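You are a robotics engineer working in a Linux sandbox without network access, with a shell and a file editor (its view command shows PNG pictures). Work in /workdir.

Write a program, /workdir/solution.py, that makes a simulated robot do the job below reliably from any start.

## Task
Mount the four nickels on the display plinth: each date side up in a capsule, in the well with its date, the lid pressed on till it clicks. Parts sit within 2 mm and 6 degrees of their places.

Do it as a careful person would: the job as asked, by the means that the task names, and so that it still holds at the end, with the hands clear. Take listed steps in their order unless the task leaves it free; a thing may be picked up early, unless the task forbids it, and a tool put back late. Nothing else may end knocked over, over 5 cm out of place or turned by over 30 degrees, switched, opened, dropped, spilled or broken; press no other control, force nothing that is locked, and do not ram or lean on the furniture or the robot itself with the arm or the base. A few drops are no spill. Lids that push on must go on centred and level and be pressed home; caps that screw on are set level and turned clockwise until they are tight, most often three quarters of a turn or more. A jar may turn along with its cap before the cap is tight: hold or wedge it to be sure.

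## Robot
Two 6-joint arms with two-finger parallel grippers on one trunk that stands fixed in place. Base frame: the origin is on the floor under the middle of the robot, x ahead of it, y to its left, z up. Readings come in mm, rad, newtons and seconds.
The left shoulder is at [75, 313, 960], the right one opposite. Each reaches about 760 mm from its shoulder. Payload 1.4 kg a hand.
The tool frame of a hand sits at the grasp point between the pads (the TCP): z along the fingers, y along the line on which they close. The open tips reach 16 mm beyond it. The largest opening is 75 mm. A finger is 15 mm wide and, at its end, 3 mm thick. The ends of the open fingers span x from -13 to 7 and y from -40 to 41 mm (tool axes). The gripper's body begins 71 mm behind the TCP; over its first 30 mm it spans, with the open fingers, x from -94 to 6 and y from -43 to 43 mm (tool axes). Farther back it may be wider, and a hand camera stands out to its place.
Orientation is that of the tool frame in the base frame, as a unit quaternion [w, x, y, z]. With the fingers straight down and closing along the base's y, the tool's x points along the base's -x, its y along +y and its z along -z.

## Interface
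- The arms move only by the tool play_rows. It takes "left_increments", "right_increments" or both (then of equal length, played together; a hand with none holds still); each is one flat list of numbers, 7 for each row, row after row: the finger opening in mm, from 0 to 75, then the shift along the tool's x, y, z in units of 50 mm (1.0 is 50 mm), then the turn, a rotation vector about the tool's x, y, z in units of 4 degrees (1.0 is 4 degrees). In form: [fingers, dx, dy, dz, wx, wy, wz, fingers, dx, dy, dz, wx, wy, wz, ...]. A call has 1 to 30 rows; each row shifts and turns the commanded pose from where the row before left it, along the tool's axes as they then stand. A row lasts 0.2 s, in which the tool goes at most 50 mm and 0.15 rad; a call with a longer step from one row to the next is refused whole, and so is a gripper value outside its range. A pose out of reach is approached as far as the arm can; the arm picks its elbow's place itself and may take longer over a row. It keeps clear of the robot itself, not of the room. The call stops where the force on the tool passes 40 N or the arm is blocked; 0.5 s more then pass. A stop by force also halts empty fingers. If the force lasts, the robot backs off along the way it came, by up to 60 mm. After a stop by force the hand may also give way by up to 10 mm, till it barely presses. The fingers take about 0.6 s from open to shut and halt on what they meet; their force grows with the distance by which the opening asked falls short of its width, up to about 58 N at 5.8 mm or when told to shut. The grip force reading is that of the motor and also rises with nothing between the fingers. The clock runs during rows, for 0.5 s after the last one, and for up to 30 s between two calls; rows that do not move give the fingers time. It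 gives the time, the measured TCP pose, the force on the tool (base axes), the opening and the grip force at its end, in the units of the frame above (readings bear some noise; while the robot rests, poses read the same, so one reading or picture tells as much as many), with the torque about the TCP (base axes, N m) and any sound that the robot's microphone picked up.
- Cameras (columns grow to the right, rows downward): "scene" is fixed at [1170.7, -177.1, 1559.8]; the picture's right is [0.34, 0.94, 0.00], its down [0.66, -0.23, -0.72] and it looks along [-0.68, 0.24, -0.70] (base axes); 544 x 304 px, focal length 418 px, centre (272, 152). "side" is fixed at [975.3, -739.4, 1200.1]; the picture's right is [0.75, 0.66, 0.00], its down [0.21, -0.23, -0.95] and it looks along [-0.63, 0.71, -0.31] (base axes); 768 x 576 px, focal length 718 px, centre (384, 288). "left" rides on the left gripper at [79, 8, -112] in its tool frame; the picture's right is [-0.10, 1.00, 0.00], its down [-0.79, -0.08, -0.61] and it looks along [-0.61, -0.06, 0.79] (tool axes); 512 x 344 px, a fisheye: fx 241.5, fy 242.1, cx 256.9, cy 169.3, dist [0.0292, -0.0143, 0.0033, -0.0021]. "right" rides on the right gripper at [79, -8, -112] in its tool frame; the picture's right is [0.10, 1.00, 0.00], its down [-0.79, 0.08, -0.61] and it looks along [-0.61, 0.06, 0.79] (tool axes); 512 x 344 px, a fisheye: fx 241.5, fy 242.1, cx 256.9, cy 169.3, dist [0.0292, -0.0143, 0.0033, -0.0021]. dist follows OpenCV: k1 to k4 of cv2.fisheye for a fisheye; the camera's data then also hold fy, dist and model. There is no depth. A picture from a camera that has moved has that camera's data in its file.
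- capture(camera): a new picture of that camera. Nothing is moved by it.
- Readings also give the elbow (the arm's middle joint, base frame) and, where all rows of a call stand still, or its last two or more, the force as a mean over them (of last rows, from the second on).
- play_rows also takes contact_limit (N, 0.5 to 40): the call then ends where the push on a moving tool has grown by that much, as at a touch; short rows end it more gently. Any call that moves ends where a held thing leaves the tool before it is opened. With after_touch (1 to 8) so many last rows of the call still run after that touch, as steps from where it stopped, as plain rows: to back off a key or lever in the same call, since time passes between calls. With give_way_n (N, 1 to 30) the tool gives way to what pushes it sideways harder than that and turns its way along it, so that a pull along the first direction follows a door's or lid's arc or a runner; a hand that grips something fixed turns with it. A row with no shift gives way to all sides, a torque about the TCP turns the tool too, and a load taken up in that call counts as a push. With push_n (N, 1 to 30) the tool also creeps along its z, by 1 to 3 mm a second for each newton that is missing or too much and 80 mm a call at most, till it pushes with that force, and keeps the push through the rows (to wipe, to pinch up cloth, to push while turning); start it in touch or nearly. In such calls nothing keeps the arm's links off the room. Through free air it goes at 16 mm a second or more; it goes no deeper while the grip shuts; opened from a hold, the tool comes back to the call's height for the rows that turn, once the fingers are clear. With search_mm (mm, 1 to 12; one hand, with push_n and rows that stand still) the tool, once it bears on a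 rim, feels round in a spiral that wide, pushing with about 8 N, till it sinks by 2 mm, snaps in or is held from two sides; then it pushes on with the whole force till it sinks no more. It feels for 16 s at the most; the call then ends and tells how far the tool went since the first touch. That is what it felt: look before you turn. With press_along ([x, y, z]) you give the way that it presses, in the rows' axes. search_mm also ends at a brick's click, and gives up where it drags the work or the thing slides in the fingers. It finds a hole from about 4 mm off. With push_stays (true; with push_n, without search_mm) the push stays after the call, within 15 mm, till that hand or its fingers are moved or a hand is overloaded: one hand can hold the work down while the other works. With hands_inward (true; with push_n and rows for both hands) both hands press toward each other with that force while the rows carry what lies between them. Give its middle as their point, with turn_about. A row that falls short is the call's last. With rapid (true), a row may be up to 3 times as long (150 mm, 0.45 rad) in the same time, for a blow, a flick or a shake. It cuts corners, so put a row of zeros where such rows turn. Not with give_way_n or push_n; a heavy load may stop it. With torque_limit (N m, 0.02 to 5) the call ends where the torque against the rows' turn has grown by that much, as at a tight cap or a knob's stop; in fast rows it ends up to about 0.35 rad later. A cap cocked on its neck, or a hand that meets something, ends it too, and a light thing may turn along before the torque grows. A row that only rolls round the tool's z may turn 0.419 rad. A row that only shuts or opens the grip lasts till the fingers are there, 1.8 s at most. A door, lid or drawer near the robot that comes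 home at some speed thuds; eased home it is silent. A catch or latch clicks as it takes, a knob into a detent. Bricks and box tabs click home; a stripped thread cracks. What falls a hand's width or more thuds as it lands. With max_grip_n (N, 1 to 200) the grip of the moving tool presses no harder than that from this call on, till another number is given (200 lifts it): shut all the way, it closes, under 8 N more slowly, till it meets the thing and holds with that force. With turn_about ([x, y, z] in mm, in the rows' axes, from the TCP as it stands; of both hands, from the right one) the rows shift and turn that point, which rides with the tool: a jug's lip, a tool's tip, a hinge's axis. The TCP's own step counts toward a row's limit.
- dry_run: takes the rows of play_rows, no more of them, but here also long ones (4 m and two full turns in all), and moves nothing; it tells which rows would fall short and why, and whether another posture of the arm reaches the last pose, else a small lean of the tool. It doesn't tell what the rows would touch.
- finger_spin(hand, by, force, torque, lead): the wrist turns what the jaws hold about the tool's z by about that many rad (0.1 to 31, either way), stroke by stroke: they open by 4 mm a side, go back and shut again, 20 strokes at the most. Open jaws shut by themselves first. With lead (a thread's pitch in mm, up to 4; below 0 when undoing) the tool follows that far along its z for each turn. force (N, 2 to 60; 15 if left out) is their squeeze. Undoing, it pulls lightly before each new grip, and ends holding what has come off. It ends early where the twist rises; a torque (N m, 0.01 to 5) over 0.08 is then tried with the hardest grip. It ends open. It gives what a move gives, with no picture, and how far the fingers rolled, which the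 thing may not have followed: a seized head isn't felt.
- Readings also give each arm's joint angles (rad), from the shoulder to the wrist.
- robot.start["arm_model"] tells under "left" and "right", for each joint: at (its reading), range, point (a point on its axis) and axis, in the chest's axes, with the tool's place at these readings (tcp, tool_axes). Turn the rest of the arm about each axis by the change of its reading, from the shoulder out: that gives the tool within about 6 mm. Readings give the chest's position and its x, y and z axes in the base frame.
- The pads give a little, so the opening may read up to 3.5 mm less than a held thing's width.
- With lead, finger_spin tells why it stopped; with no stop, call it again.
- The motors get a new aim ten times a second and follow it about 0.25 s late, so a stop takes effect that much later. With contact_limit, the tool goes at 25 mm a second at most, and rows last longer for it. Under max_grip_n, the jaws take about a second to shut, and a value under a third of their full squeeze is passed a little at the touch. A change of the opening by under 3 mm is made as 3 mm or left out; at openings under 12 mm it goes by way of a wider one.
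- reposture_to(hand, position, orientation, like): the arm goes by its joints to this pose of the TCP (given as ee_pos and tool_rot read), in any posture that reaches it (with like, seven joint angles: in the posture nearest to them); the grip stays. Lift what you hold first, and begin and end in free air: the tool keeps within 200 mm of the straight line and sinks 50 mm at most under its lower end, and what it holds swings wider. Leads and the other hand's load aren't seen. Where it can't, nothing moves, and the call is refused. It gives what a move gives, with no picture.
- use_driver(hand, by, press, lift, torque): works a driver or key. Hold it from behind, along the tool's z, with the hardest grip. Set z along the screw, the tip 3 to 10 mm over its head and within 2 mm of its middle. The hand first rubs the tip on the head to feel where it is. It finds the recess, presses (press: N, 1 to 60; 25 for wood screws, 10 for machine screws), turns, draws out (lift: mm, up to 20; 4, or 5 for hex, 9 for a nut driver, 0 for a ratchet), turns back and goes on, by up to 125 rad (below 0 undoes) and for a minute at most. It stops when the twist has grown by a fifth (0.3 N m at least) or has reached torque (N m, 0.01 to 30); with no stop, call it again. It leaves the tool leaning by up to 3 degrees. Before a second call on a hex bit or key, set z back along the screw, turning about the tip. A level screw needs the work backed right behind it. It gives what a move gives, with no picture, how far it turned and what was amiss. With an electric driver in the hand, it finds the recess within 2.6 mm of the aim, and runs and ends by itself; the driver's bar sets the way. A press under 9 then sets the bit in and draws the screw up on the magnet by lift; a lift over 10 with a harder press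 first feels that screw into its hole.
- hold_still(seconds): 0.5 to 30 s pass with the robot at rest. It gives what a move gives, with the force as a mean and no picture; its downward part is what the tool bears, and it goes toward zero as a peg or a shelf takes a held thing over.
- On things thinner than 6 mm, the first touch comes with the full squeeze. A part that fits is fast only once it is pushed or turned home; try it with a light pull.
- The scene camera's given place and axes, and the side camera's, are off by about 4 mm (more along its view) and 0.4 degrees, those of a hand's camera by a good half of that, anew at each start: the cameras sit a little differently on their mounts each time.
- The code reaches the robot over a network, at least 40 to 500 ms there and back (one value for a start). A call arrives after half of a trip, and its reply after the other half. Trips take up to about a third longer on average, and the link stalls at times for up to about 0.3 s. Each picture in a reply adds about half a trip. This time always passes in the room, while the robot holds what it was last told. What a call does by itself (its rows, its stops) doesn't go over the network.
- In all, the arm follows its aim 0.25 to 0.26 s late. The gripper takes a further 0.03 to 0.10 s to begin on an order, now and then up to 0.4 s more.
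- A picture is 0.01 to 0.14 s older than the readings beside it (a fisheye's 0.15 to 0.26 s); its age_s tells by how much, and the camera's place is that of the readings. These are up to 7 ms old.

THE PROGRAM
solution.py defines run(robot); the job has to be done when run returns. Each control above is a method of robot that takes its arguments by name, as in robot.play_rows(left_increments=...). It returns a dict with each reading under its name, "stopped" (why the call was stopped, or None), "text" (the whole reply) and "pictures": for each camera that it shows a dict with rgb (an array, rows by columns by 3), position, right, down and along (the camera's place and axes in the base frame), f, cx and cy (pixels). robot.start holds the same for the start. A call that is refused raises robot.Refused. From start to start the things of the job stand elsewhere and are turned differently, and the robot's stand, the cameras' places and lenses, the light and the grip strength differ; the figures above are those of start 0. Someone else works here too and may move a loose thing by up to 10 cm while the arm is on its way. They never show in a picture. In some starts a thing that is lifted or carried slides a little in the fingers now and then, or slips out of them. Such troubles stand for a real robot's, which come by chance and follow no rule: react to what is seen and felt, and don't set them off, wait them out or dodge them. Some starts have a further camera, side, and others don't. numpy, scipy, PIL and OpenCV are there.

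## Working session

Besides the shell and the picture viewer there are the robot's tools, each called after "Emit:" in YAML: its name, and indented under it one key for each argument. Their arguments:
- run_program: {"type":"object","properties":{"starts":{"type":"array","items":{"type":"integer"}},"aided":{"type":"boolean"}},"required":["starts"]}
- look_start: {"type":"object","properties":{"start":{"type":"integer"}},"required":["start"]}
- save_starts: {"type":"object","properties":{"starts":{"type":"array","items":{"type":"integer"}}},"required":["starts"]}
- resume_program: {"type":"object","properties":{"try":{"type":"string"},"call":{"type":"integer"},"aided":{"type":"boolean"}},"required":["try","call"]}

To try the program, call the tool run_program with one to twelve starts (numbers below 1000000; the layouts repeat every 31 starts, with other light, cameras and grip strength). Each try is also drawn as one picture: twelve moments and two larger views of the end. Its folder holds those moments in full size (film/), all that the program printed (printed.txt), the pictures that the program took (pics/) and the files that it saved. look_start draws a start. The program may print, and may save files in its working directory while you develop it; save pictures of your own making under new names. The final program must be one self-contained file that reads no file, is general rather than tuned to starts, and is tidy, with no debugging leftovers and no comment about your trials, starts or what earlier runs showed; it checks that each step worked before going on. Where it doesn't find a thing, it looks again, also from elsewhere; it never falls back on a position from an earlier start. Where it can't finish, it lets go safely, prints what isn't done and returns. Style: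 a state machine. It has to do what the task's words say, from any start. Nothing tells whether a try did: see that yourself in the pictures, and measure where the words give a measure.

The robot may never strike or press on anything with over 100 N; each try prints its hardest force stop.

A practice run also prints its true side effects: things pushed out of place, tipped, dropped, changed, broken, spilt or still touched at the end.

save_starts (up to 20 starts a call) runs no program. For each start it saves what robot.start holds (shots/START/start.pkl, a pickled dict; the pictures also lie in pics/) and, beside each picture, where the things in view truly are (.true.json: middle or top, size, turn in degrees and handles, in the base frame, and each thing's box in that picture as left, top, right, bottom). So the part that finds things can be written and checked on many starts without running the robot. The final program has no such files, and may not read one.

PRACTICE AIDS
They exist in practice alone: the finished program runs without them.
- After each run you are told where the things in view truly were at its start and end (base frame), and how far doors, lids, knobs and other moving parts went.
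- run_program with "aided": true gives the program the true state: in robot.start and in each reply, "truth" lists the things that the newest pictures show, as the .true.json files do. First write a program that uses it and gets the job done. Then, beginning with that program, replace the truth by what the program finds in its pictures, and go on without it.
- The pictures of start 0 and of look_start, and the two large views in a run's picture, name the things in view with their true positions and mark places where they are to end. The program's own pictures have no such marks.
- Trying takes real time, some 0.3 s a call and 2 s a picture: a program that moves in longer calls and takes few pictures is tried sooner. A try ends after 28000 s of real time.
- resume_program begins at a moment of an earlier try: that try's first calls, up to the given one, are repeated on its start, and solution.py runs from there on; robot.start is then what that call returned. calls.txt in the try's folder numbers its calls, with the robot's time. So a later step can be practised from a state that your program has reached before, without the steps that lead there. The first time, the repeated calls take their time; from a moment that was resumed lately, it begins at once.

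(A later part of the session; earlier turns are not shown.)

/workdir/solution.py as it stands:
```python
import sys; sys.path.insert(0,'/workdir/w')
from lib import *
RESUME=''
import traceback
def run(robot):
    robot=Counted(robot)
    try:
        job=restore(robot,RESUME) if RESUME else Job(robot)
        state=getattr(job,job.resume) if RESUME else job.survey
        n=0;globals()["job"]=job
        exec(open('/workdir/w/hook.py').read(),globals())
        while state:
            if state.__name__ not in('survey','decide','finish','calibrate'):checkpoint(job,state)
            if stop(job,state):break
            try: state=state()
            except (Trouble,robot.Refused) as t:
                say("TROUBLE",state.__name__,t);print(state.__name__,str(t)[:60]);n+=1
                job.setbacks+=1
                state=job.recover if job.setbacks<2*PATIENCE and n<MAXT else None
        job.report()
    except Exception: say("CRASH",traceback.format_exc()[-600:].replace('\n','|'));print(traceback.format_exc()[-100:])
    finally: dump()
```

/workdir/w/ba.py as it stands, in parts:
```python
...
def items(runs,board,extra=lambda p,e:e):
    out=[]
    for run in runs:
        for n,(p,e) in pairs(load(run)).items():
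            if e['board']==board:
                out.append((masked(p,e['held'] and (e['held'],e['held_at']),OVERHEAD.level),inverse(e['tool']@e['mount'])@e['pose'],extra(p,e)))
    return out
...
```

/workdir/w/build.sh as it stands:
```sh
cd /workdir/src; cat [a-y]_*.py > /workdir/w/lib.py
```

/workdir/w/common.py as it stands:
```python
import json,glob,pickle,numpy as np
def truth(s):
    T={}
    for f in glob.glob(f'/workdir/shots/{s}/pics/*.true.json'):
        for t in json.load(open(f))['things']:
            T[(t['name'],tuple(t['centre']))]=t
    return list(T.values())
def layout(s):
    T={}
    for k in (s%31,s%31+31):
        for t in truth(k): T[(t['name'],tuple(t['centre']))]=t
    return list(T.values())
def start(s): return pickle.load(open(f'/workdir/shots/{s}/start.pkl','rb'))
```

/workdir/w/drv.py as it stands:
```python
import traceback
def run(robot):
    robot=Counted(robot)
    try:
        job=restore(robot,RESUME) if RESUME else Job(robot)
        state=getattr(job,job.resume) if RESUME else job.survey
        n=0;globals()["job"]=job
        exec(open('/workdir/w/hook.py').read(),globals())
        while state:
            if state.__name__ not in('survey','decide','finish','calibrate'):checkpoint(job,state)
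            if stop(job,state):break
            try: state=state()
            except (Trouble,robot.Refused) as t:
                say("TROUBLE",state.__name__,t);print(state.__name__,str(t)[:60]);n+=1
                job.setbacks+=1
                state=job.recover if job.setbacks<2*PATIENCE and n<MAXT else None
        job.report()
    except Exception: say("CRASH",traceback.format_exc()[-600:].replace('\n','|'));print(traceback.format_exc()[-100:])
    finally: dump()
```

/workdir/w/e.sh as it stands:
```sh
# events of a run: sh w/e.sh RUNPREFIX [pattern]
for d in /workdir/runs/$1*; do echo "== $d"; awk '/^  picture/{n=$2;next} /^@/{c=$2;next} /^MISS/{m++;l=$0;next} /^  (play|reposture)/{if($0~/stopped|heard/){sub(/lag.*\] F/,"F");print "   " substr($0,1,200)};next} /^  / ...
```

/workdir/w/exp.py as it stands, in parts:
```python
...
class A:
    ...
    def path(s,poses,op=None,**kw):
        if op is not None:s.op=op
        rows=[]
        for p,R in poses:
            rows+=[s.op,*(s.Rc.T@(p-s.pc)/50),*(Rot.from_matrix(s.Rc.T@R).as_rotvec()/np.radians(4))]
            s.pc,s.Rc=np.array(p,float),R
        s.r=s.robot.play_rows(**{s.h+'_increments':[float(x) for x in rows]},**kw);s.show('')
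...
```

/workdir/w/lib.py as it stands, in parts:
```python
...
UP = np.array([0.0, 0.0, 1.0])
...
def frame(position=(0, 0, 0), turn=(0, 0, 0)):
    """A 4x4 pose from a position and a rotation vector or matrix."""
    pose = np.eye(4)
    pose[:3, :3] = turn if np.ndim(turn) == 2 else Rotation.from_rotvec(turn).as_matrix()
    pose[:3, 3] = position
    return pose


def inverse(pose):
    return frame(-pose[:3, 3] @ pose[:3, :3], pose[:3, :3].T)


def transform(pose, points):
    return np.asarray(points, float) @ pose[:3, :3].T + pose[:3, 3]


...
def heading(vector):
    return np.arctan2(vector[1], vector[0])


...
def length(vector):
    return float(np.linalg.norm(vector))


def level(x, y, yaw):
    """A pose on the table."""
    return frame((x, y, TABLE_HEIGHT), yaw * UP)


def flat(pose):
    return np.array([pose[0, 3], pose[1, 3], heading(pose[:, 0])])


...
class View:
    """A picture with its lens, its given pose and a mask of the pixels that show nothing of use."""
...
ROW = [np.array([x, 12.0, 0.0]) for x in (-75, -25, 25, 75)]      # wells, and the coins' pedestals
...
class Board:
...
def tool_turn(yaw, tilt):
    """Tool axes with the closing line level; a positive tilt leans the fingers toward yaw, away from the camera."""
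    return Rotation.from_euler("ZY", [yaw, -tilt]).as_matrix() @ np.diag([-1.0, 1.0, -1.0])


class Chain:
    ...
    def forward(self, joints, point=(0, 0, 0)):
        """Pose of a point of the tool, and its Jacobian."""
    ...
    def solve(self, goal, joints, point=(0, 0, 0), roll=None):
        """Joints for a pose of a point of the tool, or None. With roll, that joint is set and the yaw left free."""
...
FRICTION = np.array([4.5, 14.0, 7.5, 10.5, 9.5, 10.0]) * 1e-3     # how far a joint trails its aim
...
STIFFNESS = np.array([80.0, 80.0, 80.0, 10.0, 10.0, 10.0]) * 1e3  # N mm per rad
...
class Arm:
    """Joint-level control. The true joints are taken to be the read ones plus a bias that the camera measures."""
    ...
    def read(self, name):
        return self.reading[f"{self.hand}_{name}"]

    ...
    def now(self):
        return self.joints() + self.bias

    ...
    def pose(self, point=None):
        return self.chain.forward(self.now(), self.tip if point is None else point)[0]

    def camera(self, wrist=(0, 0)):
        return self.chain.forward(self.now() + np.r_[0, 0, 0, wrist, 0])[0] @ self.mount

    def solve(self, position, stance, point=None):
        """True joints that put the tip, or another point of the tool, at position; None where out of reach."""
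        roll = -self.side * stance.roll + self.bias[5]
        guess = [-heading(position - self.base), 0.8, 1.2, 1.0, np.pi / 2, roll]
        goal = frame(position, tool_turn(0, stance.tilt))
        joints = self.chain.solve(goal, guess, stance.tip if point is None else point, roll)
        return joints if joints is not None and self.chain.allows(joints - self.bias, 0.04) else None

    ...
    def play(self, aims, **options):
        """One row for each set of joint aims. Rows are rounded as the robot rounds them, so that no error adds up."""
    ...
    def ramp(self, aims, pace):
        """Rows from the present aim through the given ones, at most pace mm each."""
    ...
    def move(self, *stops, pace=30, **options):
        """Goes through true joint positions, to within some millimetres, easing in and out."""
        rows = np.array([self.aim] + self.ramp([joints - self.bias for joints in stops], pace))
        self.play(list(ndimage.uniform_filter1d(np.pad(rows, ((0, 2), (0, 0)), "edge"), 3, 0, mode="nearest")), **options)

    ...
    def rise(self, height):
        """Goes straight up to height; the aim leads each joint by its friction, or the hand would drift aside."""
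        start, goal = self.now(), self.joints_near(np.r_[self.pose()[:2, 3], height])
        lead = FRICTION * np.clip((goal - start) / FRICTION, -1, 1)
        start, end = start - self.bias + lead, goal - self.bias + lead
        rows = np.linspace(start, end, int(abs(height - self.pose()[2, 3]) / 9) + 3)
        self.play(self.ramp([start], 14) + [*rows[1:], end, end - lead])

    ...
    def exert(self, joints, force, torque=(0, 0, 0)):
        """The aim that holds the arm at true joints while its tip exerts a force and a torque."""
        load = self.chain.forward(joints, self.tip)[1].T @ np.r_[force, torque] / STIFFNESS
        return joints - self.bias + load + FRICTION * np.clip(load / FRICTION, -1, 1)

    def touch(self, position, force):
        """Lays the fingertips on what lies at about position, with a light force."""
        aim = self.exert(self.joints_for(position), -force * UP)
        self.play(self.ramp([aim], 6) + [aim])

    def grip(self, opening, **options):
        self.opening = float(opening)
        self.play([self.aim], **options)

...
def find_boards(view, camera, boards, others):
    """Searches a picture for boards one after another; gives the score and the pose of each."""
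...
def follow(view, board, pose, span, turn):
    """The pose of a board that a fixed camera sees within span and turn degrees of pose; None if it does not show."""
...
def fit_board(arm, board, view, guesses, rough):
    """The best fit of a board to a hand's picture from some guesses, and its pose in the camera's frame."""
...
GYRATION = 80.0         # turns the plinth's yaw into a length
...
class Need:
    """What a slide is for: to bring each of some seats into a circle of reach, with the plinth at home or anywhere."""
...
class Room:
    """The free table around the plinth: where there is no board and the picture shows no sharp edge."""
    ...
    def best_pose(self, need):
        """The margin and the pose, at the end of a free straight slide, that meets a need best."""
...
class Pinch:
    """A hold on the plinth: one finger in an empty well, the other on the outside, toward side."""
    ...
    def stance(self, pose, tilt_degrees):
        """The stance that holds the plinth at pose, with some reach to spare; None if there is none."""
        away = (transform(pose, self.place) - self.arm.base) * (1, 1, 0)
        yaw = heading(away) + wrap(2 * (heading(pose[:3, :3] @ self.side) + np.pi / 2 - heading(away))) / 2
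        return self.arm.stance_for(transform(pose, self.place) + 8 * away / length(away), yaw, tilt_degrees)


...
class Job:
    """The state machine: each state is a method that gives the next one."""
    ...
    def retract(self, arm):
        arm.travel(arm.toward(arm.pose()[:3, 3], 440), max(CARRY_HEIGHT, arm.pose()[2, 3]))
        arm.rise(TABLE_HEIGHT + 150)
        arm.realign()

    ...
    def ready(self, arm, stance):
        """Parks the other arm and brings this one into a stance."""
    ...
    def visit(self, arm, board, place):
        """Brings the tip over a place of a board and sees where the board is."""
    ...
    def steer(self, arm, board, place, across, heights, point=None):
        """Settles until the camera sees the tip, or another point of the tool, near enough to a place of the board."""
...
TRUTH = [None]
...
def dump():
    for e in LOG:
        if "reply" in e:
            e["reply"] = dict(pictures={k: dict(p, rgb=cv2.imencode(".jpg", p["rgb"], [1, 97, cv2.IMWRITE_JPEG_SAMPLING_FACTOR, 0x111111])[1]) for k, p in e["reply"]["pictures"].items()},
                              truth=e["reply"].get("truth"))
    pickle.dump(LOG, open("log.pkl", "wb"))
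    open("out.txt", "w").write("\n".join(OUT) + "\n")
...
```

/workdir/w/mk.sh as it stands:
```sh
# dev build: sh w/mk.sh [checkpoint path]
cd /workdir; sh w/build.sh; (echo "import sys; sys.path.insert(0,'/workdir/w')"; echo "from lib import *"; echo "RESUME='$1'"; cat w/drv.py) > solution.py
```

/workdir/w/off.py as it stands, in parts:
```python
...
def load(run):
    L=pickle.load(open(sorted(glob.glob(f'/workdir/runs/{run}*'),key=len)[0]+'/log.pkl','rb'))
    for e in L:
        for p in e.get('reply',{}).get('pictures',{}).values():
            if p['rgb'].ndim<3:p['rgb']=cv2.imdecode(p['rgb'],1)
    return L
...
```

```bash
cd /workdir/w; cat > t18.py <<'EOF'
from off import *
from common import start
R=type('R',(),{'start':start(0)});A={h:Arm(R,h) for h in('left','right')}
import sys
for run in sys.argv[1:]:
    L=load(run);print(run);n=0;q0=None
    for i,e in enumerate(L):
        if e['kind']=='play' and i+1<len(L) and L[i+1]['kind']=='picture' and 'scene' in L[i+1]['reply']['pictures'] and e['tool'][2,3]<800:
            a=A[e['hand']];P,J=a.chain.forward(e['q']+e['bias'],np.array([6.3,0,15.3]));lag=e['aim']-e['q']
            tau=(lag-FRICTION*np.clip((e['q']-q0)/.002,-1,1))/FRICTION;M=(J.T/(STIFFNESS*FRICTION)[:,None])[:,[0,1,2,5]]
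            W=np.linalg.lstsq(M,tau)[0]
            t=L[i+1]['reply']['truth'];t=t['things'] if isinstance(t,dict) else t;p=[x for x in t if 'plinth' in x['name']]
            print(L[i+1]['n'],e['hand'][0],'F',W[:3].round(1),'|F| %.1f T %.0f'%(length(W[:2]),W[3]),'res',(tau-M@W).round(1),p and (p[0]['centre'][:2],p[0]['yaw'],p[0].get('tilt')))
            n+=1
            if n>11:break
        if e['kind']=='play':q0=e['q']
EOF
python t18.py 031_start217 028_start152 031_start247; python -c "
import pickle,numpy as np
P=pickle.load(open('plans.pkl','rb'));L=pickle.load(open('lays.pkl','rb'))
for s in range(31):
    x,y,a=L[s]['plinth'];print(s,round(x),round(y),round(np.degrees(a)),[(np.round(p[0]-P[s][0][0]),round(np.degrees(p[1]-P[s][0][1]))) for p in P.get(s,[0])[1:]])
" | sed 's/np.complex128//g'
```

```text
031_start217
14 r F [-4.4 -2.2 -2.3] |F| 4.9 T 372 res [-0.2 -0.4  0.5 -0.1 -0.2  0.1] ([648.0, 91.0], 24.0, 0)
15 r F [-4.8 -2.5 -2.3] |F| 5.4 T 368 res [ 0.6  0.1  0.  -0.   0.5 -0.2] ([640.0, 90.0], 26.0, 0)
16 r F [-5.6 -3.4 -1.7] |F| 6.6 T 383 res [ 0.6  0.1 -0.1  0.   0.4 -0.2] ([633.0, 88.0], 29.0, 0)
17 r F [-5.4 -3.5 -2. ] |F| 6.4 T 345 res [ 0.6  0.5 -0.9  0.2  0.4 -0.2] ([623.0, 84.0], 31.0, 0)
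18 r F [-4.9 -2.9 -2.9] |F| 5.7 T 401 res [ 0.6  0.2 -0.4  0.1  0.4 -0.2] ([613.0, 80.0], 35.0, 0)
19 r F [-5.1 -3.1 -3. ] |F| 6.0 T 496 res [ 0.4 -0.2  0.2 -0.   0.3 -0.2] ([604.0, 78.0], 38.0, 0)
20 r F [-5.3 -3.2 -3. ] |F| 6.2 T 478 res [ 0.6  0.4 -1.1  0.3  0.4 -0.2] ([592.0, 74.0], 41.0, 0)
21 r F [-5.8 -4.  -2.4] |F| 7.0 T 517 res [ 0.9  0.4 -1.7  0.5  0.7 -0.3] ([582.0, 72.0], 45.0, 0)
109 r F [ 4.3  0.3 -0.3] |F| 4.3 T -269 res [-0.   0.6 -0.9  0.2 -0.   0. ] ([584.0, 72.0], 45.0, 0)
110 r F [ 2.7 -1.2  2.7] |F| 2.9 T -232 res [ 0.5  0.8 -1.6  0.4  0.3 -0.2] ([590.0, 70.0], 46.0, 1)
117 r F [ 3.5 -0.   0.3] |F| 3.5 T -264 res [-0.3 -0.3  0.7 -0.2 -0.2  0.1] ([596.0, 70.0], 45.0, 0)
124 r F [ 6.1  1.9 -3.9] |F| 6.4 T -344 res [-0.6  0.2  0.1 -0.1 -0.5  0.2] ([600.0, 69.0], 45.0, 0)
028_start152
13 r F [-3.6 -4.2 -2. ] |F| 5.6 T 166 res [-0.7  0.1 -0.9  0.3 -0.6  0.3] ([666.0, -17.0], -97.0, 0)
14 r F [-3.2 -5.1 -2.6] |F| 6.1 T 245 res [-0.9 -0.  -1.   0.3 -0.8  0.4] ([662.0, -22.0], -97.0, 0)
15 r F [-4.5 -5.6 -1.2] |F| 7.2 T 140 res [-0.7  0.9 -2.1  0.5 -0.6  0.3] ([657.0, -28.0], -96.0, 0)
16 r F [-3.7 -5.9 -2.5] |F| 7.0 T 134 res [-0.3 -0.  -0.3  0.1 -0.2  0.1] ([652.0, -35.0], -96.0, 0)
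17 r F [-3.6 -6.1 -2.8] |F| 7.1 T 136 res [-0.5 -0.  -0.5  0.2 -0.4  0.2] ([648.0, -42.0], -96.0, 0)
18 r F [-3.5 -6.2 -3.4] |F| 7.1 T 120 res [-0.1 -0.5  0.7 -0.1 -0.1  0. ] ([643.0, -50.0], -96.0, 0)
19 r F [-3.3 -4.6 -3.7] |F| 5.6 T 58 res [ 0.2  0.3 -0.2  0.   0.1 -0.1] ([634.0, -69.0], -96.0, 0)
20 r F [-4.2 -4.7 -3.3] |F| 6.3 T 329 res [ 0.8  0.2  0.5 -0.2  0.6 -0.2] ([625.0, -79.0], -97.0, 0)
21 r F [-4.6 -5.4 -3. ] |F| 7.0 T 266 res [-0.5  0.2 -0.9  0.3 -0.4  0.2] ([618.0, -86.0], -97.0, 0)
22 r F [-3.3 -6.1 -3.9] |F| 6.9 T 194 res [-0.2 -0.3  0.3 -0.1 -0.2  0.1] ([612.0, -94.0], -96.0, 0)
23 r F [-3.  -5.2 -3.9] |F| 6.0 T 75 res [ 0.8  0.1  0.6 -0.2  0.6 -0.2] ([604.0, -113.0], -96.0, 0)
24 r F [-4.7 -5.3 -3.5] |F| 7.1 T 377 res [-0.  -0.1  0.3 -0.1 -0.   0. ] ([597.0, -119.0], -97.0, 0)
031_start247
13 r F [-2.   0.6 -2.7] |F| 2.1 T -424 res [-0.1  0.4 -0.9  0.2 -0.1  0.1] ([682.0, -99.0], -172.0, 0)
14 r F [-1.6  0.3 -2.7] |F| 1.6 T -418 res [-0.7 -0.6 -0.3  0.2 -0.6  0.3] ([674.0, -97.0], -179.0, 0)
15 r F [-3.2 -0.8  0.1] |F| 3.3 T -378 res [ 0.3  0.9 -0.7  0.1  0.2 -0.1] ([670.0, -99.0], 176.0, 0)
22 r F [-1.5  2.3 -5. ] |F| 2.8 T -204 res [ 0.6 -0.2 -0.8  0.3  0.5 -0.1] ([665.0, -95.0], 167.0, 0)
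29 r F [-1.7  1.8 -4.3] |F| 2.5 T -176 res [ 0.5  0.2 -1.2  0.3  0.4 -0.1] ([663.0, -96.0], 166.0, 0)
36 r F [-0.7  3.1 -6.3] |F| 3.2 T -289 res [ 0.5 -1.   0.5 -0.   0.4 -0.1] ([662.0, -96.0], 166.0, 0)
43 r F [-1.2  2.4 -5.5] |F| 2.7 T -226 res [ 0.4 -0.6  0.2  0.   0.3 -0.1] ([661.0, -97.0], 165.0, 0)
50 r F [-1.6  1.8 -4.5] |F| 2.4 T -179 res [ 0.6  0.2 -1.3  0.4  0.5 -0.1] ([660.0, -97.0], 164.0, 0)
57 r F [-1.   2.6 -5.5] |F| 2.7 T -288 res [ 0.2 -0.5  0.4 -0.   0.2 -0. ] ([659.0, -97.0], 164.0, 0)
64 r F [-1.5  2.1 -4.5] |F| 2.6 T -218 res [ 0.5  0.2 -1.1  0.3  0.4 -0.1] ([658.0, -98.0], 163.0, 0)
0 652 91 21 [((-76+24j), 21), ((0j), 0)]
1 489 -5 -90 []
2 673 -46 -13 [((-96-32j), -57), ((-32-16j), 0)]
3 622 -63 152 [((-40-12j), -24)]
4 600 -74 160 [((-36-8j), -21)]
5 634 153 24 [((-40+12j), 24)]
6 618 -74 137 [((-36-4j), -12)]
7 572 112 157 [((-32+16j), -18)]
8 614 29 9 [((-40-60j), 87), ((0j), 0)]
9 586 -58 -100 [((-36+12j), 6)]
10 511 64 169 []
11 639 34 -86 [((-80+16j), -6), ((-32+16j), 3)]
12 662 15 162 [((-88-36j), -45), ((-16+8j), 0)]
13 625 26 24 [((-36+24j), 45), ((4+0j), 0)]
14 612 26 -177 [((-48+12j), -75), ((0j), 360)]
15 660 158 -29 [((-60+8j), -72), ((0j), 0)]
16 473 94 -100 []
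17 559 115 -97 []
18 678 -19 101 [((-92-24j), 12), ((-40+16j), 24)]
19 550 -99 -18 [((-12-8j), -9)]
20 597 9 -167 [((-36-20j), -69), ((0j), 360)]
21 616 78 -166 [((-96+4j), 0), ((0j), 0)]
22 464 5 -101 []
23 622 87 -149 [((-52+20j), 27), ((0j), 0)]
24 535 114 -85 []
25 481 89 71 []
26 521 -12 -178 [((-16-4j), -15)]
27 561 99 -87 []
28 668 -15 -96 [((-96-144j), -3), ((-36-16j), -24)]
29 526 9 -109 []
30 687 -99 -166 [((-80+0j), -87), ((-4-8j), 357)]
```

```bash
cd /workdir/w; python - <<'EOF'
s=open('drv.py').read()
s=s.replace('''        state=getattr(job,job.resume) if RESUME else job.survey
''','').replace('''        while state:''','''        state=getattr(job,globals().get('STATE') or job.resume) if RESUME else job.survey
        while state:''')
open('drv.py','w').write(s)
EOF
cat > hook.py <<'EOF'
MAXT=1
def stop(job,state): return False
def approach(job,arm,pinch,stance,gape=20):
    plinth=job.plinth
    job.ready(arm, stance); arm.opening = pinch.width + gape
    job.visit(arm, plinth, pinch.place)
    job.steer(arm, plinth, pinch.place + 16 * UP, 4, (-4, 4))
    job.steer(arm, plinth, pinch.place + 6 * UP, 2.5, (-2, 2))
    job.rel=inverse(arm.camera())@plinth.pose
    arm.touch(transform(plinth.pose, pinch.place), 1.5)
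def prep(job):
    arm=job.arms[1];job.pinch=Pinch(arm,ROW[3],np.array([0,-1.,0]),job.plinth)
    approach(job,arm,job.pinch,job.pinch.stance(job.plinth.pose,46))
    return job.exp
def rel(job,arm):
    view=arm.view();fit,job.rel=fit_board(arm,job.plinth,view,[job.rel],True)
    tip=inverse(arm.mount@job.rel)@frame(arm.tip)
    t=TRUTH[0];t=t['things'] if isinstance(t,dict) else t;p=[x for x in t if 'plinth' in x['name']][0]
    job.plinth.pose=arm.pose()@inverse(tip);job.plinth.pose=level(*flat(job.plinth.pose))
    return f"tip {tip[:3,3].round(1)} yaw {np.degrees(heading(tip[:3,2])):.1f} tilt {np.degrees(np.arccos(-tip[2,2])):.1f} lean {np.degrees(tip[2,1]):.1f} sh {fit.share:.2f} op {arm.read('opening')} T {p['centre'][:2]} {p['yaw']} {p.get('tilt')}"
def wrench(arm,q0):
    J=arm.chain.forward(arm.now(),arm.tip)[1];lag=arm.aim-arm.joints()
    tau=(lag-FRICTION*np.clip((arm.joints()-q0)/.002,-1,1))/FRICTION;M=(J.T/(STIFFNESS*FRICTION)[:,None])[:,[0,1,2,5]]
    return np.linalg.lstsq(M,tau)[0]
def stroke(job,arm,step,pull,down):
    plinth=job.plinth;hand=arm.pose();way=step/length(step)
    target = level(*flat(plinth.pose) + step / (1, 1, GYRATION)) @ inverse(plinth.pose) @ hand
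    joints = arm.chain.solve(frame((*target[:2, 3], hand[2,3]), tool_turn(heading(target[:3, 2]), arm.stance.tilt)), arm.now(), arm.tip)
    force = pull * way * (1, 1, 0)
    torque = (pull * GYRATION * way[2] + np.cross(plinth.pose[:3, 3] - hand[:3, 3], force)[2]) * UP
    aim = arm.exert(joints, force - down * UP, torque);q0=arm.joints()
    arm.play(arm.ramp([aim], 8) + [aim])
    return wrench(arm,q0)
def exp(job): return None
Job.prep=prep;Job.exp=exp;STATE='prep'
EOF
sh mk.sh /workdir/runs/031_start247/job25.pkl; cat ../solution.py | head -5
```

```text
import sys; sys.path.insert(0,'/workdir/w')
from lib import *
RESUME='/workdir/runs/031_start247/job25.pkl'
import traceback
def run(robot):
```

Emit:
resume_program:
  try: "runs/031_start247"
  call: 25
  aided: true

```text
start 247: the program ran to its end; ended at 92 s after 12 calls; force stops 0; side effects: find plinth is still touched; picture: runs/032_start247/film.png
truly, at the start (base frame, mm): display plinth middle [687.0, -99.0, 769.0], turned -166.0 degrees; coin capsule middle [477.0, 169.0, 780.0], turned -64.0 degrees; old nickel middle [499.0, -14.0, 780.0], turned -123.0 degrees; coin capsule middle [502.0, 118.0, 780.0], turned -64.0 degrees; dark war nickel middle [495.0, -114.0, 780.0], turned -98.0 degrees; coin capsule middle [531.0, 195.0, 780.0], turned -64.0 degrees; shiny nickel middle [502.0, 36.0, 780.0], turned -73.0 degrees; coin capsule middle [555.0, 145.0, 780.0], turned -64.0 degrees; modern nickel middle [497.0, -64.0, 780.0], turned -48.0 degrees; capsule lid middle [568.0, -264.0, 781.0], turned -77.0 degrees; capsule lid middle [580.0, -319.0, 781.0], turned -77.0 degrees; capsule lid middle [626.0, -250.0, 781.0], turned -77.0 degrees; capsule lid middle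 [639.0, -305.0, 781.0], turned -77.0 degrees; capsule board middle [516.0, 157.0, 768.0], turned -64.0 degrees
truly, at the end (base frame, mm): display plinth middle [687.0, -99.0, 769.0], turned -166.0 degrees; coin capsule middle [477.0, 169.0, 780.0], turned -64.0 degrees; old nickel middle [499.0, -14.0, 780.0], turned -123.0 degrees; coin capsule middle [502.0, 118.0, 780.0], turned -64.0 degrees; dark war nickel middle [495.0, -114.0, 780.0], turned -98.0 degrees; coin capsule middle [531.0, 195.0, 780.0], turned -64.0 degrees; shiny nickel middle [502.0, 36.0, 780.0], turned -73.0 degrees; coin capsule middle [555.0, 145.0, 780.0], turned -64.0 degrees; modern nickel middle [497.0, -64.0, 780.0], turned -48.0 degrees; capsule lid middle [568.0, -264.0, 781.0], turned -77.0 degrees; capsule lid middle [580.0, -319.0, 781.0], turned -77.0 degrees; capsule lid middle [626.0, -250.0, 781.0], turned -77.0 degrees; capsule lid middle [639.0, -305.0, 781.0], turned -77.0 degrees; find board middle [486.0, -38.0, 769.0], turned -93.0 degrees; lid board middle [603.0, -284.0, 771.0], turned -77.0 degrees; capsule board middle [516.0, 157.0, 768.0], turned -64.0 degrees
truly, parts that move: coin case lid turns from 0 (shut) to 105 (open) degrees: -0 at the start, -0 to -0 on the way, -0 at the end; scale power button slides from 0 (shut) to 2 (open) mm: -0 at the start, -0 to -0 on the way, -0 at the end
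Not done: well 1 has no capsule.
Not done: well 2 has no capsule.
Not done: well 3 has no capsule.
Not done: well 4 has no capsule.
```

```bash
cd /workdir/w; ls ../runs/032_start247/*.pkl; sed -i '/^def exp/,$d' hook.py; cp hook.py hook0.py; cat >> hook.py <<'EOF'
def exp(job):
    arm=job.arms[1];first=True
    for G,down in ((45,2.5),(20,2.5),(10,2.5),(58,2.5)):
        if not first: approach(job,arm,job.pinch,job.pinch.stance(job.plinth.pose,46))
        first=False
        say("X G",G,down,rel(job,arm));arm.grip(0,max_grip_n=G);say("X  gripped",rel(job,arm))
        try:
            for sg in(-1,1):
                for k in range(5):
                    W=stroke(job,arm,sg*np.array([4.,0,7]),min(3.5+k*.7,5),down);say("X ",sg,W.round(1),rel(job,arm))
            arm.move(arm.now(),pace=10);arm.grip(job.pinch.width+14)
        except Trouble as t:
            say("X  popped",str(t)[:60]);arm.grip(arm.read("opening") + 14)
        arm.rise(CARRY_HEIGHT)
        if arm.adrift: job.retract(arm)
Job.prep=prep;Job.exp=exp;STATE='exp'
EOF
sh mk.sh /workdir/runs/032_start247/job37.pkl
```

```text
../runs/032_start247/job25.pkl
../runs/032_start247/job37.pkl
../runs/032_start247/log.pkl
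```

Emit:
resume_program:
  try: "runs/032_start247"
  call: 37
  aided: true

```text
start 247: the program ran to its end; ended at 266 s after 115 calls; force stops 0; side effects: none; picture: runs/033_start247/film.png
truly, at the start (base frame, mm): display plinth middle [687.0, -99.0, 769.0], turned -166.0 degrees; coin capsule middle [477.0, 169.0, 780.0], turned -64.0 degrees; old nickel middle [499.0, -14.0, 780.0], turned -123.0 degrees; coin capsule middle [502.0, 118.0, 780.0], turned -64.0 degrees; dark war nickel middle [495.0, -114.0, 780.0], turned -98.0 degrees; coin capsule middle [531.0, 195.0, 780.0], turned -64.0 degrees; shiny nickel middle [502.0, 36.0, 780.0], turned -73.0 degrees; coin capsule middle [555.0, 145.0, 780.0], turned -64.0 degrees; modern nickel middle [497.0, -64.0, 780.0], turned -48.0 degrees; capsule lid middle [568.0, -264.0, 781.0], turned -77.0 degrees; capsule lid middle [580.0, -319.0, 781.0], turned -77.0 degrees; capsule lid middle [626.0, -250.0, 781.0], turned -77.0 degrees; capsule lid middle [639.0, -305.0, 781.0], turned -77.0 degrees; capsule board middle [516.0, 157.0, 768.0], turned -64.0 degrees
truly, at the end (base frame, mm): display plinth middle [674.0, -124.0, 769.0], turned 169.0 degrees; coin capsule middle [477.0, 169.0, 780.0], turned -64.0 degrees; old nickel middle [499.0, -14.0, 780.0], turned -123.0 degrees; coin capsule middle [502.0, 118.0, 780.0], turned -64.0 degrees; dark war nickel middle [495.0, -114.0, 780.0], turned -98.0 degrees; coin capsule middle [531.0, 195.0, 780.0], turned -64.0 degrees; shiny nickel middle [502.0, 36.0, 780.0], turned -73.0 degrees; coin capsule middle [555.0, 145.0, 780.0], turned -64.0 degrees; modern nickel middle [497.0, -64.0, 780.0], turned -48.0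 degrees; capsule lid middle [568.0, -264.0, 781.0], turned -77.0 degrees; capsule lid middle [580.0, -319.0, 781.0], turned -77.0 degrees; capsule lid middle [626.0, -250.0, 781.0], turned -77.0 degrees; capsule lid middle [639.0, -305.0, 781.0], turned -77.0 degrees; find board middle [486.0, -38.0, 769.0], turned -93.0 degrees; lid board middle [603.0, -284.0, 771.0], turned -77.0 degrees; capsule board middle [516.0, 157.0, 768.0], turned -64.0 degrees
truly, parts that move: scale power button slides from 0 (shut) to 2 (open) mm: -0 at the start, -0 to -0 on the way, -0 at the end
Not done: well 1 has no capsule.
Not done: well 2 has no capsule.
Not done: well 3 has no capsule.
Not done: well 4 has no capsule.
```

```bash
cd /workdir; grep -a "^X\|CRASH\|TROUB" runs/033_start247/out.txt | sed 's/  */ /g;s/\.0\b//g'
```

```text
X G 45 2.5 tip [ 41.5 -22.1 15. ] yaw -177.9 tilt 45.8 lean 0.2 sh 0.41 op 56 T [687, -99] -166 0
X gripped tip [ 29.1 -21.1 14.5] yaw -178.5 tilt 45.1 lean -0.4 sh 0.59 op 33.5 T [687, -99] -166 0
X -1 [ -1. 0.8 -5.1 -523.3] tip [ 26.3 -21. 14.1] yaw 177.9 tilt 46.1 lean -0.8 sh 0.55 op 33.5 T [686, -99] -167 0
X -1 [ -1.8 0.3 -4. -496.5] tip [ 25.1 -21. 14. ] yaw 176.6 tilt 46.6 lean -0.7 sh 0.53 op 33.5 T [684, -101] -171 0
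X -1 [ -4. -0.4 -2. -375.8] tip [ 24.1 -20.9 14.4] yaw 174.1 tilt 47 lean 0.4 sh 0.53 op 33.8 T [682, -103] -173 0
X -1 [ -3.9 -0.7 -1.5 -294.1] tip [ 23.5 -20.6 14.5] yaw 173.1 tilt 46.6 lean 1.2 sh 0.54 op 34 T [680, -105] -176 0
X -1 [ -3. -0.3 -2.5 -342.8] tip [ 24.4 -20.8 14.6] yaw 173.6 tilt 46.1 lean 0.9 sh 0.55 op 33.9 T [676, -111] 179 0
X 1 [ 3.7 0.6 -6. 252.7] tip [ 26. -21.1 14.2] yaw 177.5 tilt 45.9 lean -1 sh 0.55 op 33.5 T [676, -111] 179 0
X 1 [ 5.7 0.6 -7.5 425.9] tip [ 25.9 -21.2 14.4] yaw -178.5 tilt 45.8 lean -1 sh 0.59 op 33.5 T [676, -111] 179 0
X 1 [ 6.2 0.9 -7.4 393.5] tip [ 25.2 -21.1 14.5] yaw -173.9 tilt 45.6 lean -0.9 sh 0.60 op 34 T [676, -111] 179 0
X 1 [ 6.3 1.3 -7.9 370.5] tip [ 24.3 -21.1 14.9] yaw -169.9 tilt 45.9 lean -1.5 sh 0.58 op 34.6 T [676, -111] 179 0
X popped stopped in row 2 (right hand): the held thing left the tool;
X G 20 2.5 tip [ 28.5 -21. 14.7] yaw 177.2 tilt 45.4 lean -0.1 sh 0.57 op 56 T [676, -112] 179 0
X gripped tip [ 27.8 -21.1 14.3] yaw 177.1 tilt 45.3 lean -0.6 sh 0.58 op 33.8 T [676, -112] 179 0
X -1 [ -3.9 -0.6 -0.9 -241.6] tip [ 24.2 -20.7 14.8] yaw 173.2 tilt 46.6 lean 1.7 sh 0.53 op 34.4 T [676, -112] 179 0
X popped stopped in row 2 (right hand): the held thing left the tool;
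X G 10 2.5 tip [ 30.5 -22.3 14.7] yaw 177.9 tilt 45.1 lean -0.1 sh 0.58 op 55.7 T [676, -111] 179 0
X gripped tip [ 29. -21.1 14.3] yaw 177.4 tilt 45.2 lean -0.7 sh 0.57 op 33.9 T [676, -111] 179 0
X -1 [ -2.8 -0.5 -1.9 -136.7] tip [ 25.6 -20.7 14.8] yaw 173 tilt 46.5 lean 1.5 sh 0.52 op 34.6 T [676, -111] 179 0
X -1 [ -2.2 -0.3 -2.9 -66.2] tip [ 30.9 -20.8 15.8] yaw 169.3 tilt 46.8 lean 2 sh 0.47 op 35.3 T [676, -111] 179 0
X popped stopped in row 2 (right hand): the held thing left the tool;
X G 58 2.5 tip [ 35.8 -19.4 15. ] yaw 177.1 tilt 45.4 lean -0.1 sh 0.48 op 56 T [676, -111] 179 0
X gripped tip [ 29.9 -21. 14.4] yaw 176.9 tilt 45.1 lean -0.5 sh 0.57 op 33.5 T [676, -112] 179 0
X -1 [ -1.8 0.6 -4.1 -633.1] tip [ 28.1 -21.1 14.1] yaw 176.5 tilt 46.2 lean -0.6 sh 0.54 op 33.5 T [675, -116] 175 0
X -1 [ -3. 0.7 -3.5 -647. ] tip [ 29. -21.1 14.3] yaw 176.7 tilt 46.7 lean -0.3 sh 0.54 op 33.5 T [673, -121] 171 0
X -1 [ -3.8 0.6 -2.9 -700.6] tip [ 28.7 -21. 14.2] yaw 176.6 tilt 46.5 lean -0.3 sh 0.55 op 33.5 T [670, -127] 167 0
X -1 [ -2.9 0.5 -4. -559.4] tip [ 29.1 -21. 14.3] yaw 176.6 tilt 46.5 lean -0.2 sh 0.54 op 33.5 T [666, -132] 162 0
X -1 [ -3.7 0.6 -3.4 -649. ] tip [ 28.5 -21. 14.2] yaw 176.4 tilt 46.3 lean -0.2 sh 0.54 op 33.5 T [663, -138] 158 0
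X 1 [ 3.5 -0. -5.8 461.7] tip [ 30.8 -21.1 14.3] yaw -179.8 tilt 46.8 lean -0.6 sh 0.55 op 33.5 T [663, -137] 158 0
X 1 [ 5. -0.1 -6.8 598.8] tip [ 30.9 -21.1 14.4] yaw -178.3 tilt 46.6 lean -0.7 sh 0.56 op 33.4 T [665, -135] 160 0
X 1 [ 4.4 0.3 -5.7 412.5] tip [ 30.9 -21.1 14.3] yaw -177.6 tilt 46.4 lean -0.8 sh 0.56 op 33.5 T [669, -130] 164 0
X 1 [ 5.1 0.3 -6.4 450.6] tip [ 30.8 -21.1 14.3] yaw -177.5 tilt 46.3 lean -0.8 sh 0.56 op 33.5 T [674, -125] 168 0
X 1 [ 6.2 0.6 -7.4 477.3] tip [ 29.4 -21.3 14.3] yaw -174.2 tilt 45.9 lean -1.1 sh 0.57 op 33.9 T [674, -124] 169 0
```

```bash
cd /workdir/w; cat > p5.py <<'EOF'
from off import *
from common import start
import time
def setup(s):
    R=type('R',(),{'start':start(s)});arms=[Arm(R,'left'),Arm(R,'right')];Bs=[Board(n) for n in('plinth','coin','capsule','lid')];P=Bs[0]
    v=View(R.start['pictures']['scene'])
    f=max((find_boards(v,v.pose,o,[]) for o in(Bs,[Bs[k] for k in(0,1,3,2)])),key=lambda f:sum(x[0] for x in f.values()))
    poses={b:follow(v,b,f[b][1],10,6) for b in Bs};poses={b:f[b][1] if p is None else p for b,p in poses.items()}
    x,y,a=pickle.load(open('lays.pkl','rb'))[s%31]['plinth'];off=poses[P][:3,3]-(x,y,760)
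    for b in Bs:b.pose=frame(-off)@poses[b]
    return arms,Bs,v,poses,off
def one(s):
    arms,Bs,v,poses,off=S[s];P=Bs[0]
    circles=[(a.base+off,a.reach) for a in arms];home=flat(poses[P]);o=f'{s:2} '
    sp=[max(r-length((transform(poses[P],w)-b)[:2]) for b,r in circles) for w in ROW]
    if min(sp)>0: return o+f'stay {min(sp):.0f} R {circles[0][1]:.0f}',[home-np.r_[off[:2],0]]
    room=Room(v,poses);fm=lambda m,g:f'm{m:.0f} {(g-home)[:2].round()} {np.degrees(g-home)[2]:.0f} '
    m,g=room.best_pose(Need(ROW,circles,home,True));o+=f'{np.round(sp)} home '+fm(m,g)
    m,g=room.best_pose(Need(ROW,circles,home,False));o+=' any '+fm(m,g)
    return o,[home-np.r_[off[:2],0],g-np.r_[off[:2],0]]
if __name__=='__main__':
    from multiprocessing import Pool
    import os
    if not os.path.exists('setups.pkl'):
        S=Pool(2).map(lambda_ := None or setup,[]) or [setup(s) for s in range(31)]
        for x in S:
            for a in x[0]:a.robot=None;a.reading={k:v for k,v in a.reading.items() if k!='pictures'}
        pickle.dump(S,open('setups.pkl','wb'))
    S=pickle.load(open('setups.pkl','rb'))
    r=list(Pool(2).imap(one,range(31)))
    print('\n'.join(x[0] for x in r));pickle.dump([x[1] for x in r],open('plans.pkl','wb'))
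EOF
time python p5.py
```

```text
 0 [ 23. -13. -51. -90.] home m-3 [-52.  12.] 30  any m12 [-76.  24.] 21 
 1 stay 66 R 588
 2 [ -23.  -62. -102. -144.] home m-25 [-72. -20.] -48  any m12 [-108.  -12.] -60 
 3 [-63. -29.   3.  33.] home m7 [-40. -12.] -24  any m12 [-44. -16.] -24 
 4 [-47.  -8.  30.  65.] home m12 [-36.  -8.] -21  any m12 [-56. -20.] 0 
 5 [ 61.  23. -17. -58.] home m8 [-40.  12.] 24  any m12 [-28.   0.] 39 
 6 [-39. -14.   7.  25.] home m12 [-36.  -4.] -12  any m12 [-48.  -4.] -3 
 7 [-31.  19.  69. 118.] home m12 [-32.  16.] -18  any m12 [-28.  52.] 0 
 8 [ 39.  -1. -43. -85.] home m-19 [-28. -20.] 42  any m9 [-40. -60.] 87 
 9 [-32. -15.  13.  38.] home m12 [-36.  12.] 6  any m12 [-44.  12.] 0 
10 stay 4 R 588
11 [-27. -48. -72. -63.] home m-7 [-52.  20.] -27  any m9 [-80.  16.] -6 
12 [-138. -101.  -54.   -5.] home m-18 [-64. -24.] -42  any m12 [-88. -36.] -45 
13 [ 16. -14. -47. -82.] home m-1 [-36.  36.] 30  any m12 [-36.  24.] 45 
14 [-100.  -55.  -12.   30.] home m-12 [-56.  24.] 36  any m9 [-48.  12.] -75 
15 [  39.   -8.  -56. -104.] home m-17 [-64.  12.] -42  any m12 [-60.   8.] -72 
16 stay 88 R 588
17 stay 23 R 588
18 [-65. -73. -82. -53.] home m-16 [-64. -16.] 12  any m12 [-92. -24.] 12 
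19 [105.  69.  32.  -8.] home m12 [-12.  -8.] -9  any m12 [-12.  -8.] -9 
20 [-88. -49.  -4.  44.] home m-12 [-48. -36.] -36  any m12 [-36. -20.] -69 
21 [-79. -37.   3.  41.] home m-7 [-56. -12.] 30  any m12 [-96.   4.] 0 
22 stay 88 R 588
23 [-70. -38.  -7.  21.] home m3 [-44.  16.] 27  any m12 [-52.  20.] 27 
24 stay 31 R 588
25 stay 114 R 588
26 [-16.  29.  72. 115.] home m12 [-16.  -4.] -15  any m12 [-16.  -4.] -15 
27 stay 3 R 588
28 [-84. -99. -81. -59.] home m-25 [-72.  12.] 9  any m12 [ -96. -144.] -3 
29 stay 32 R 588
30 [-144.  -94.  -44.    6.] home m-34 [-68. -16.] -54  any m10 [-80.  -4.] -81 
real	1m36.769s
user	1m41.013s
sys	0m4.904s
```

```bash
cd /workdir; sh w/e.sh 031_start222 | grep -av "DECIDE\|TOW [0-9]" | sed 's/; the commanded.*//;s/\(\.[0-9]\)[0-9]*/\1/g' | cut -c1-150 | head -48 | tail -44;  grep -a -B12 -A6 -m1 "play l.*left the tool" runs/031_start222/out.txt | cut -c1-200
```

```text
@41/16 TROUBLE slide the right arm does not reach [570. 115. 801.] (1 [-2.1 -0.4 -6.4])
@62/19 SLIDE 12.0 [-28. -24. 39.] offset [0.1 -11.2 0.0]
@62/21 TROUBLE slide the right arm does not reach [572. 118. 801.]
@81/24 SLIDE 12.0 [-28. -24. 39.] offset [-1.6 -14.1 0.0]
@81/28 PINCH right [-75. -21.9 15.9 ] 36.1 46.0 0.2 33.7 (5 [-0.1 -0.6 0.9])
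@81/35 SLID 12.0 -12.7
@120/41 DATES (1, 3, 0, 2) 0.2 [0.6 0.9 0.9 0.9] [0.8 1.2 1.2 1.1 1.1 1.1 1.0 1.1 ]
@130/41 PICK capsule left capsule [28. 30. 17.] spare 191.0
@130/46 HELD [-0.3 0. -1.1 ] 30.4 truth coin capsule z 20.0 tilt 0 (9 [-0.2 -0.5 -0.3])
@143/46 PUT capsule left plinth [75. 12. 18.2] spare 11.1
@154/51 CHECK capsule True [-0.2 -0.1 -0. ] truth coin capsule z 18.0 tilt 0 [-0.6 -0.2] (7 [-0.3 -0.3 0.1])
@155/51 PICK coin left coin [25. 12. 19.] spare 163.2
@155/54 HELD [-0.0 0. 0.8] 20.0 truth modern nickel z 20.0 tilt 0 (4 [-0.2 0.6 0.2])
@163/54 PUT coin left plinth [74.8 11.8 23.0] spare 18.8
@179/60  floor 1.0 0.1 (12 [-0.4 0.0 -0.0])
@179/60 CHECK coin True [0.3 0.1 0. ] truth modern nickel z 21.0 tilt 7 [-0.6 -0.2]
@180/60 PICK lid left lid [28. 30. 19.] spare 124.6
@180/63 HELD [-0.7 0. 1.7] 34.3 truth capsule lid z 21.0 tilt 0 (5 [1.0 -0.0 -1. ])
@189/63 PUT lid left plinth [75.2 12.6 21.7] spare 21.0
@204/68 CHECK lid True [-0.7 -0.1 0. ] truth capsule lid z 22.0 tilt 0 [0.3 0.2] (11 [0.0 -0.5 0.6])
     play l 459.1 tip [610.3  208.9 776.1] F [-1.1, -2.9, 13.1] op 3.1 0.3  heard: snap
@205/69 PRESS 13 True [-16. 95. 43. 59. -99. 2.] (2 [-0.5 0.9 -2.3])
@214/70 CHECK lid True [0.2 0.0 0. ] truth capsule lid z 21.0 tilt 0 [0.3 0.2]
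@215/70 PICK capsule left capsule [-28. 30. 17.] spare 169.0
@215/73 HELD [0.4 0. -2.2] 30.2 truth coin capsule z 20.0 tilt 0 (4 [-0.3 -1.0 0.4])
@223/73 PUT capsule left plinth [25. 12. 17.0] spare 35.2
@239/78 CHECK capsule True [0.0 -0.2 -0. ] truth coin capsule z 18.0 tilt 0 [0.2 0.3] (12 [0.0 -0.2 -0.8])
@240/78 PICK coin left coin [-75. 12. 19.] spare 230.5
@240/81 HELD [-0.3 0. 1.5] 20.0 truth shiny nickel z 20.0 tilt 0 (4 [-0.8 -0.1 -0.6])
@248/81 PUT coin left plinth [25.0 11.7 23.7] spare 29.9
     play l 535.1 tip [586.2 162.8 822.5] F [0.8, -0.2, -0.6] op 0.0 10.4 stopped in row 18 (left hand): the held thing left the tool
@248/81 TROUBLE put stopped in row 18 (left hand): the held thing left the tool
@253/82  scan 0.4 [635.2 159.4 8. ]
@253/82  scan 0.4 [623.2 133.9 8. ]
@253/82  scan 0.4 [647.2 180.4 8. ]
@253/83  scan 0.4 [658.7 205.9 8. ]
@253/83  scan 0.4 [634.7 159.4 8. ]
@253/83  scan 0.4 [597.2 88.9 8. ]
@253/84  scan 0.4 [656.7 205.0 8. ]
@253/84  scan 0.3 [614.7 280.0 8. ]
@253/84  scan 0.2 [631.2 158.5 8. ]
@253/85  scan 0.4 [658.7 202.0 8. ]
@253/85  scan 0.4 [634.7 154.0 8. ]
@253/85  scan 0.3 [645.2 176.5 8. ]
  sight coin 35 0.73 [0.03 0.24] [-0.03  0.  ] -> [-74.69  12.21  19.  ]
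  play l 526.5 tip [398.9  225.5  777.79] lag [ 0.9  0.3 -4.5  4.   2.6  2. ] F [-0.9, 0.7, -0.7] op 32.3 0.0 
MISS [-1.3   0.12 -0.21]
  picture 81
  locate coin 216 0.88 [-0.43  0.23  0.41] [ 0.08 -0.01 -0.05] [0.1  0.05 0.01 0.  ]
MISS [-0.86 -0.11 -0.61]
  sight coin 30 0.62 [ 0.11 -0.17] [-0.03  0.  ] -> [-74.59  12.03  19.  ]
  play l 528.3 tip [398.38 224.7  777.41] lag [-1.4  0.3 -4.1  3.2  2.8  2.1] F [0.7, -0.4, 0.1] op 20.0 16.1 
HELD [-0.39  0.    1.59] 20.0 truth shiny nickel z 20.0 tilt 0 
  play l 530.6 tip [396.8  225.38 817.15] lag [ 0.6  2.7 -6.6  2.1  2.5  2. ] F [0.7, -0.3, -0.1] op 20.0 16.4 
@ 248 put
PUT coin left plinth [25.06 11.76 23.79] spare 29.97
  play l 535.1 tip [586.25 162.89 822.59] lag [  -5.    64.2 -103.7   51.     5.6    9. ] F [0.8, -0.2, -0.6] op 0.0 10.4 stopped in row 18 (left hand): the held thing left the tool; the commanded pos
TROUBLE put stopped in row 18 (left hand): the held thing left the tool; the commanded pose is now the measured one
@ 249 recover
  play l 536.6 tip [585.22 163.97 823.05] lag [ 1.3  4.1 -4.7 -2.8  0.9  4. ] F [1.0, -0.4, -0.6] op 0.0 10.5 
  play l 539.8 tip [486.48 194.19 818.75] lag [  9.2 -16.5  10.4  -9.1  -1.5  -3. ] F [2.5, -0.6, -0.7] op 0.0 10.8 
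  play l 543.4 tip [485.83 196.25 908.57] lag [ 3.9 -2.5 -0.3 -4.2  0.9 -0.1] F [-1.2, 1.1, 0.2] op 0.0 10.9 
  reposture l 544.2 tip [486.13 195.71 908.95] lag [ 3.  -2.4  0.5 -3.6  0.5  2. ] F [-0.1, -0.2, -0.8] op 0.0 10.2 
```

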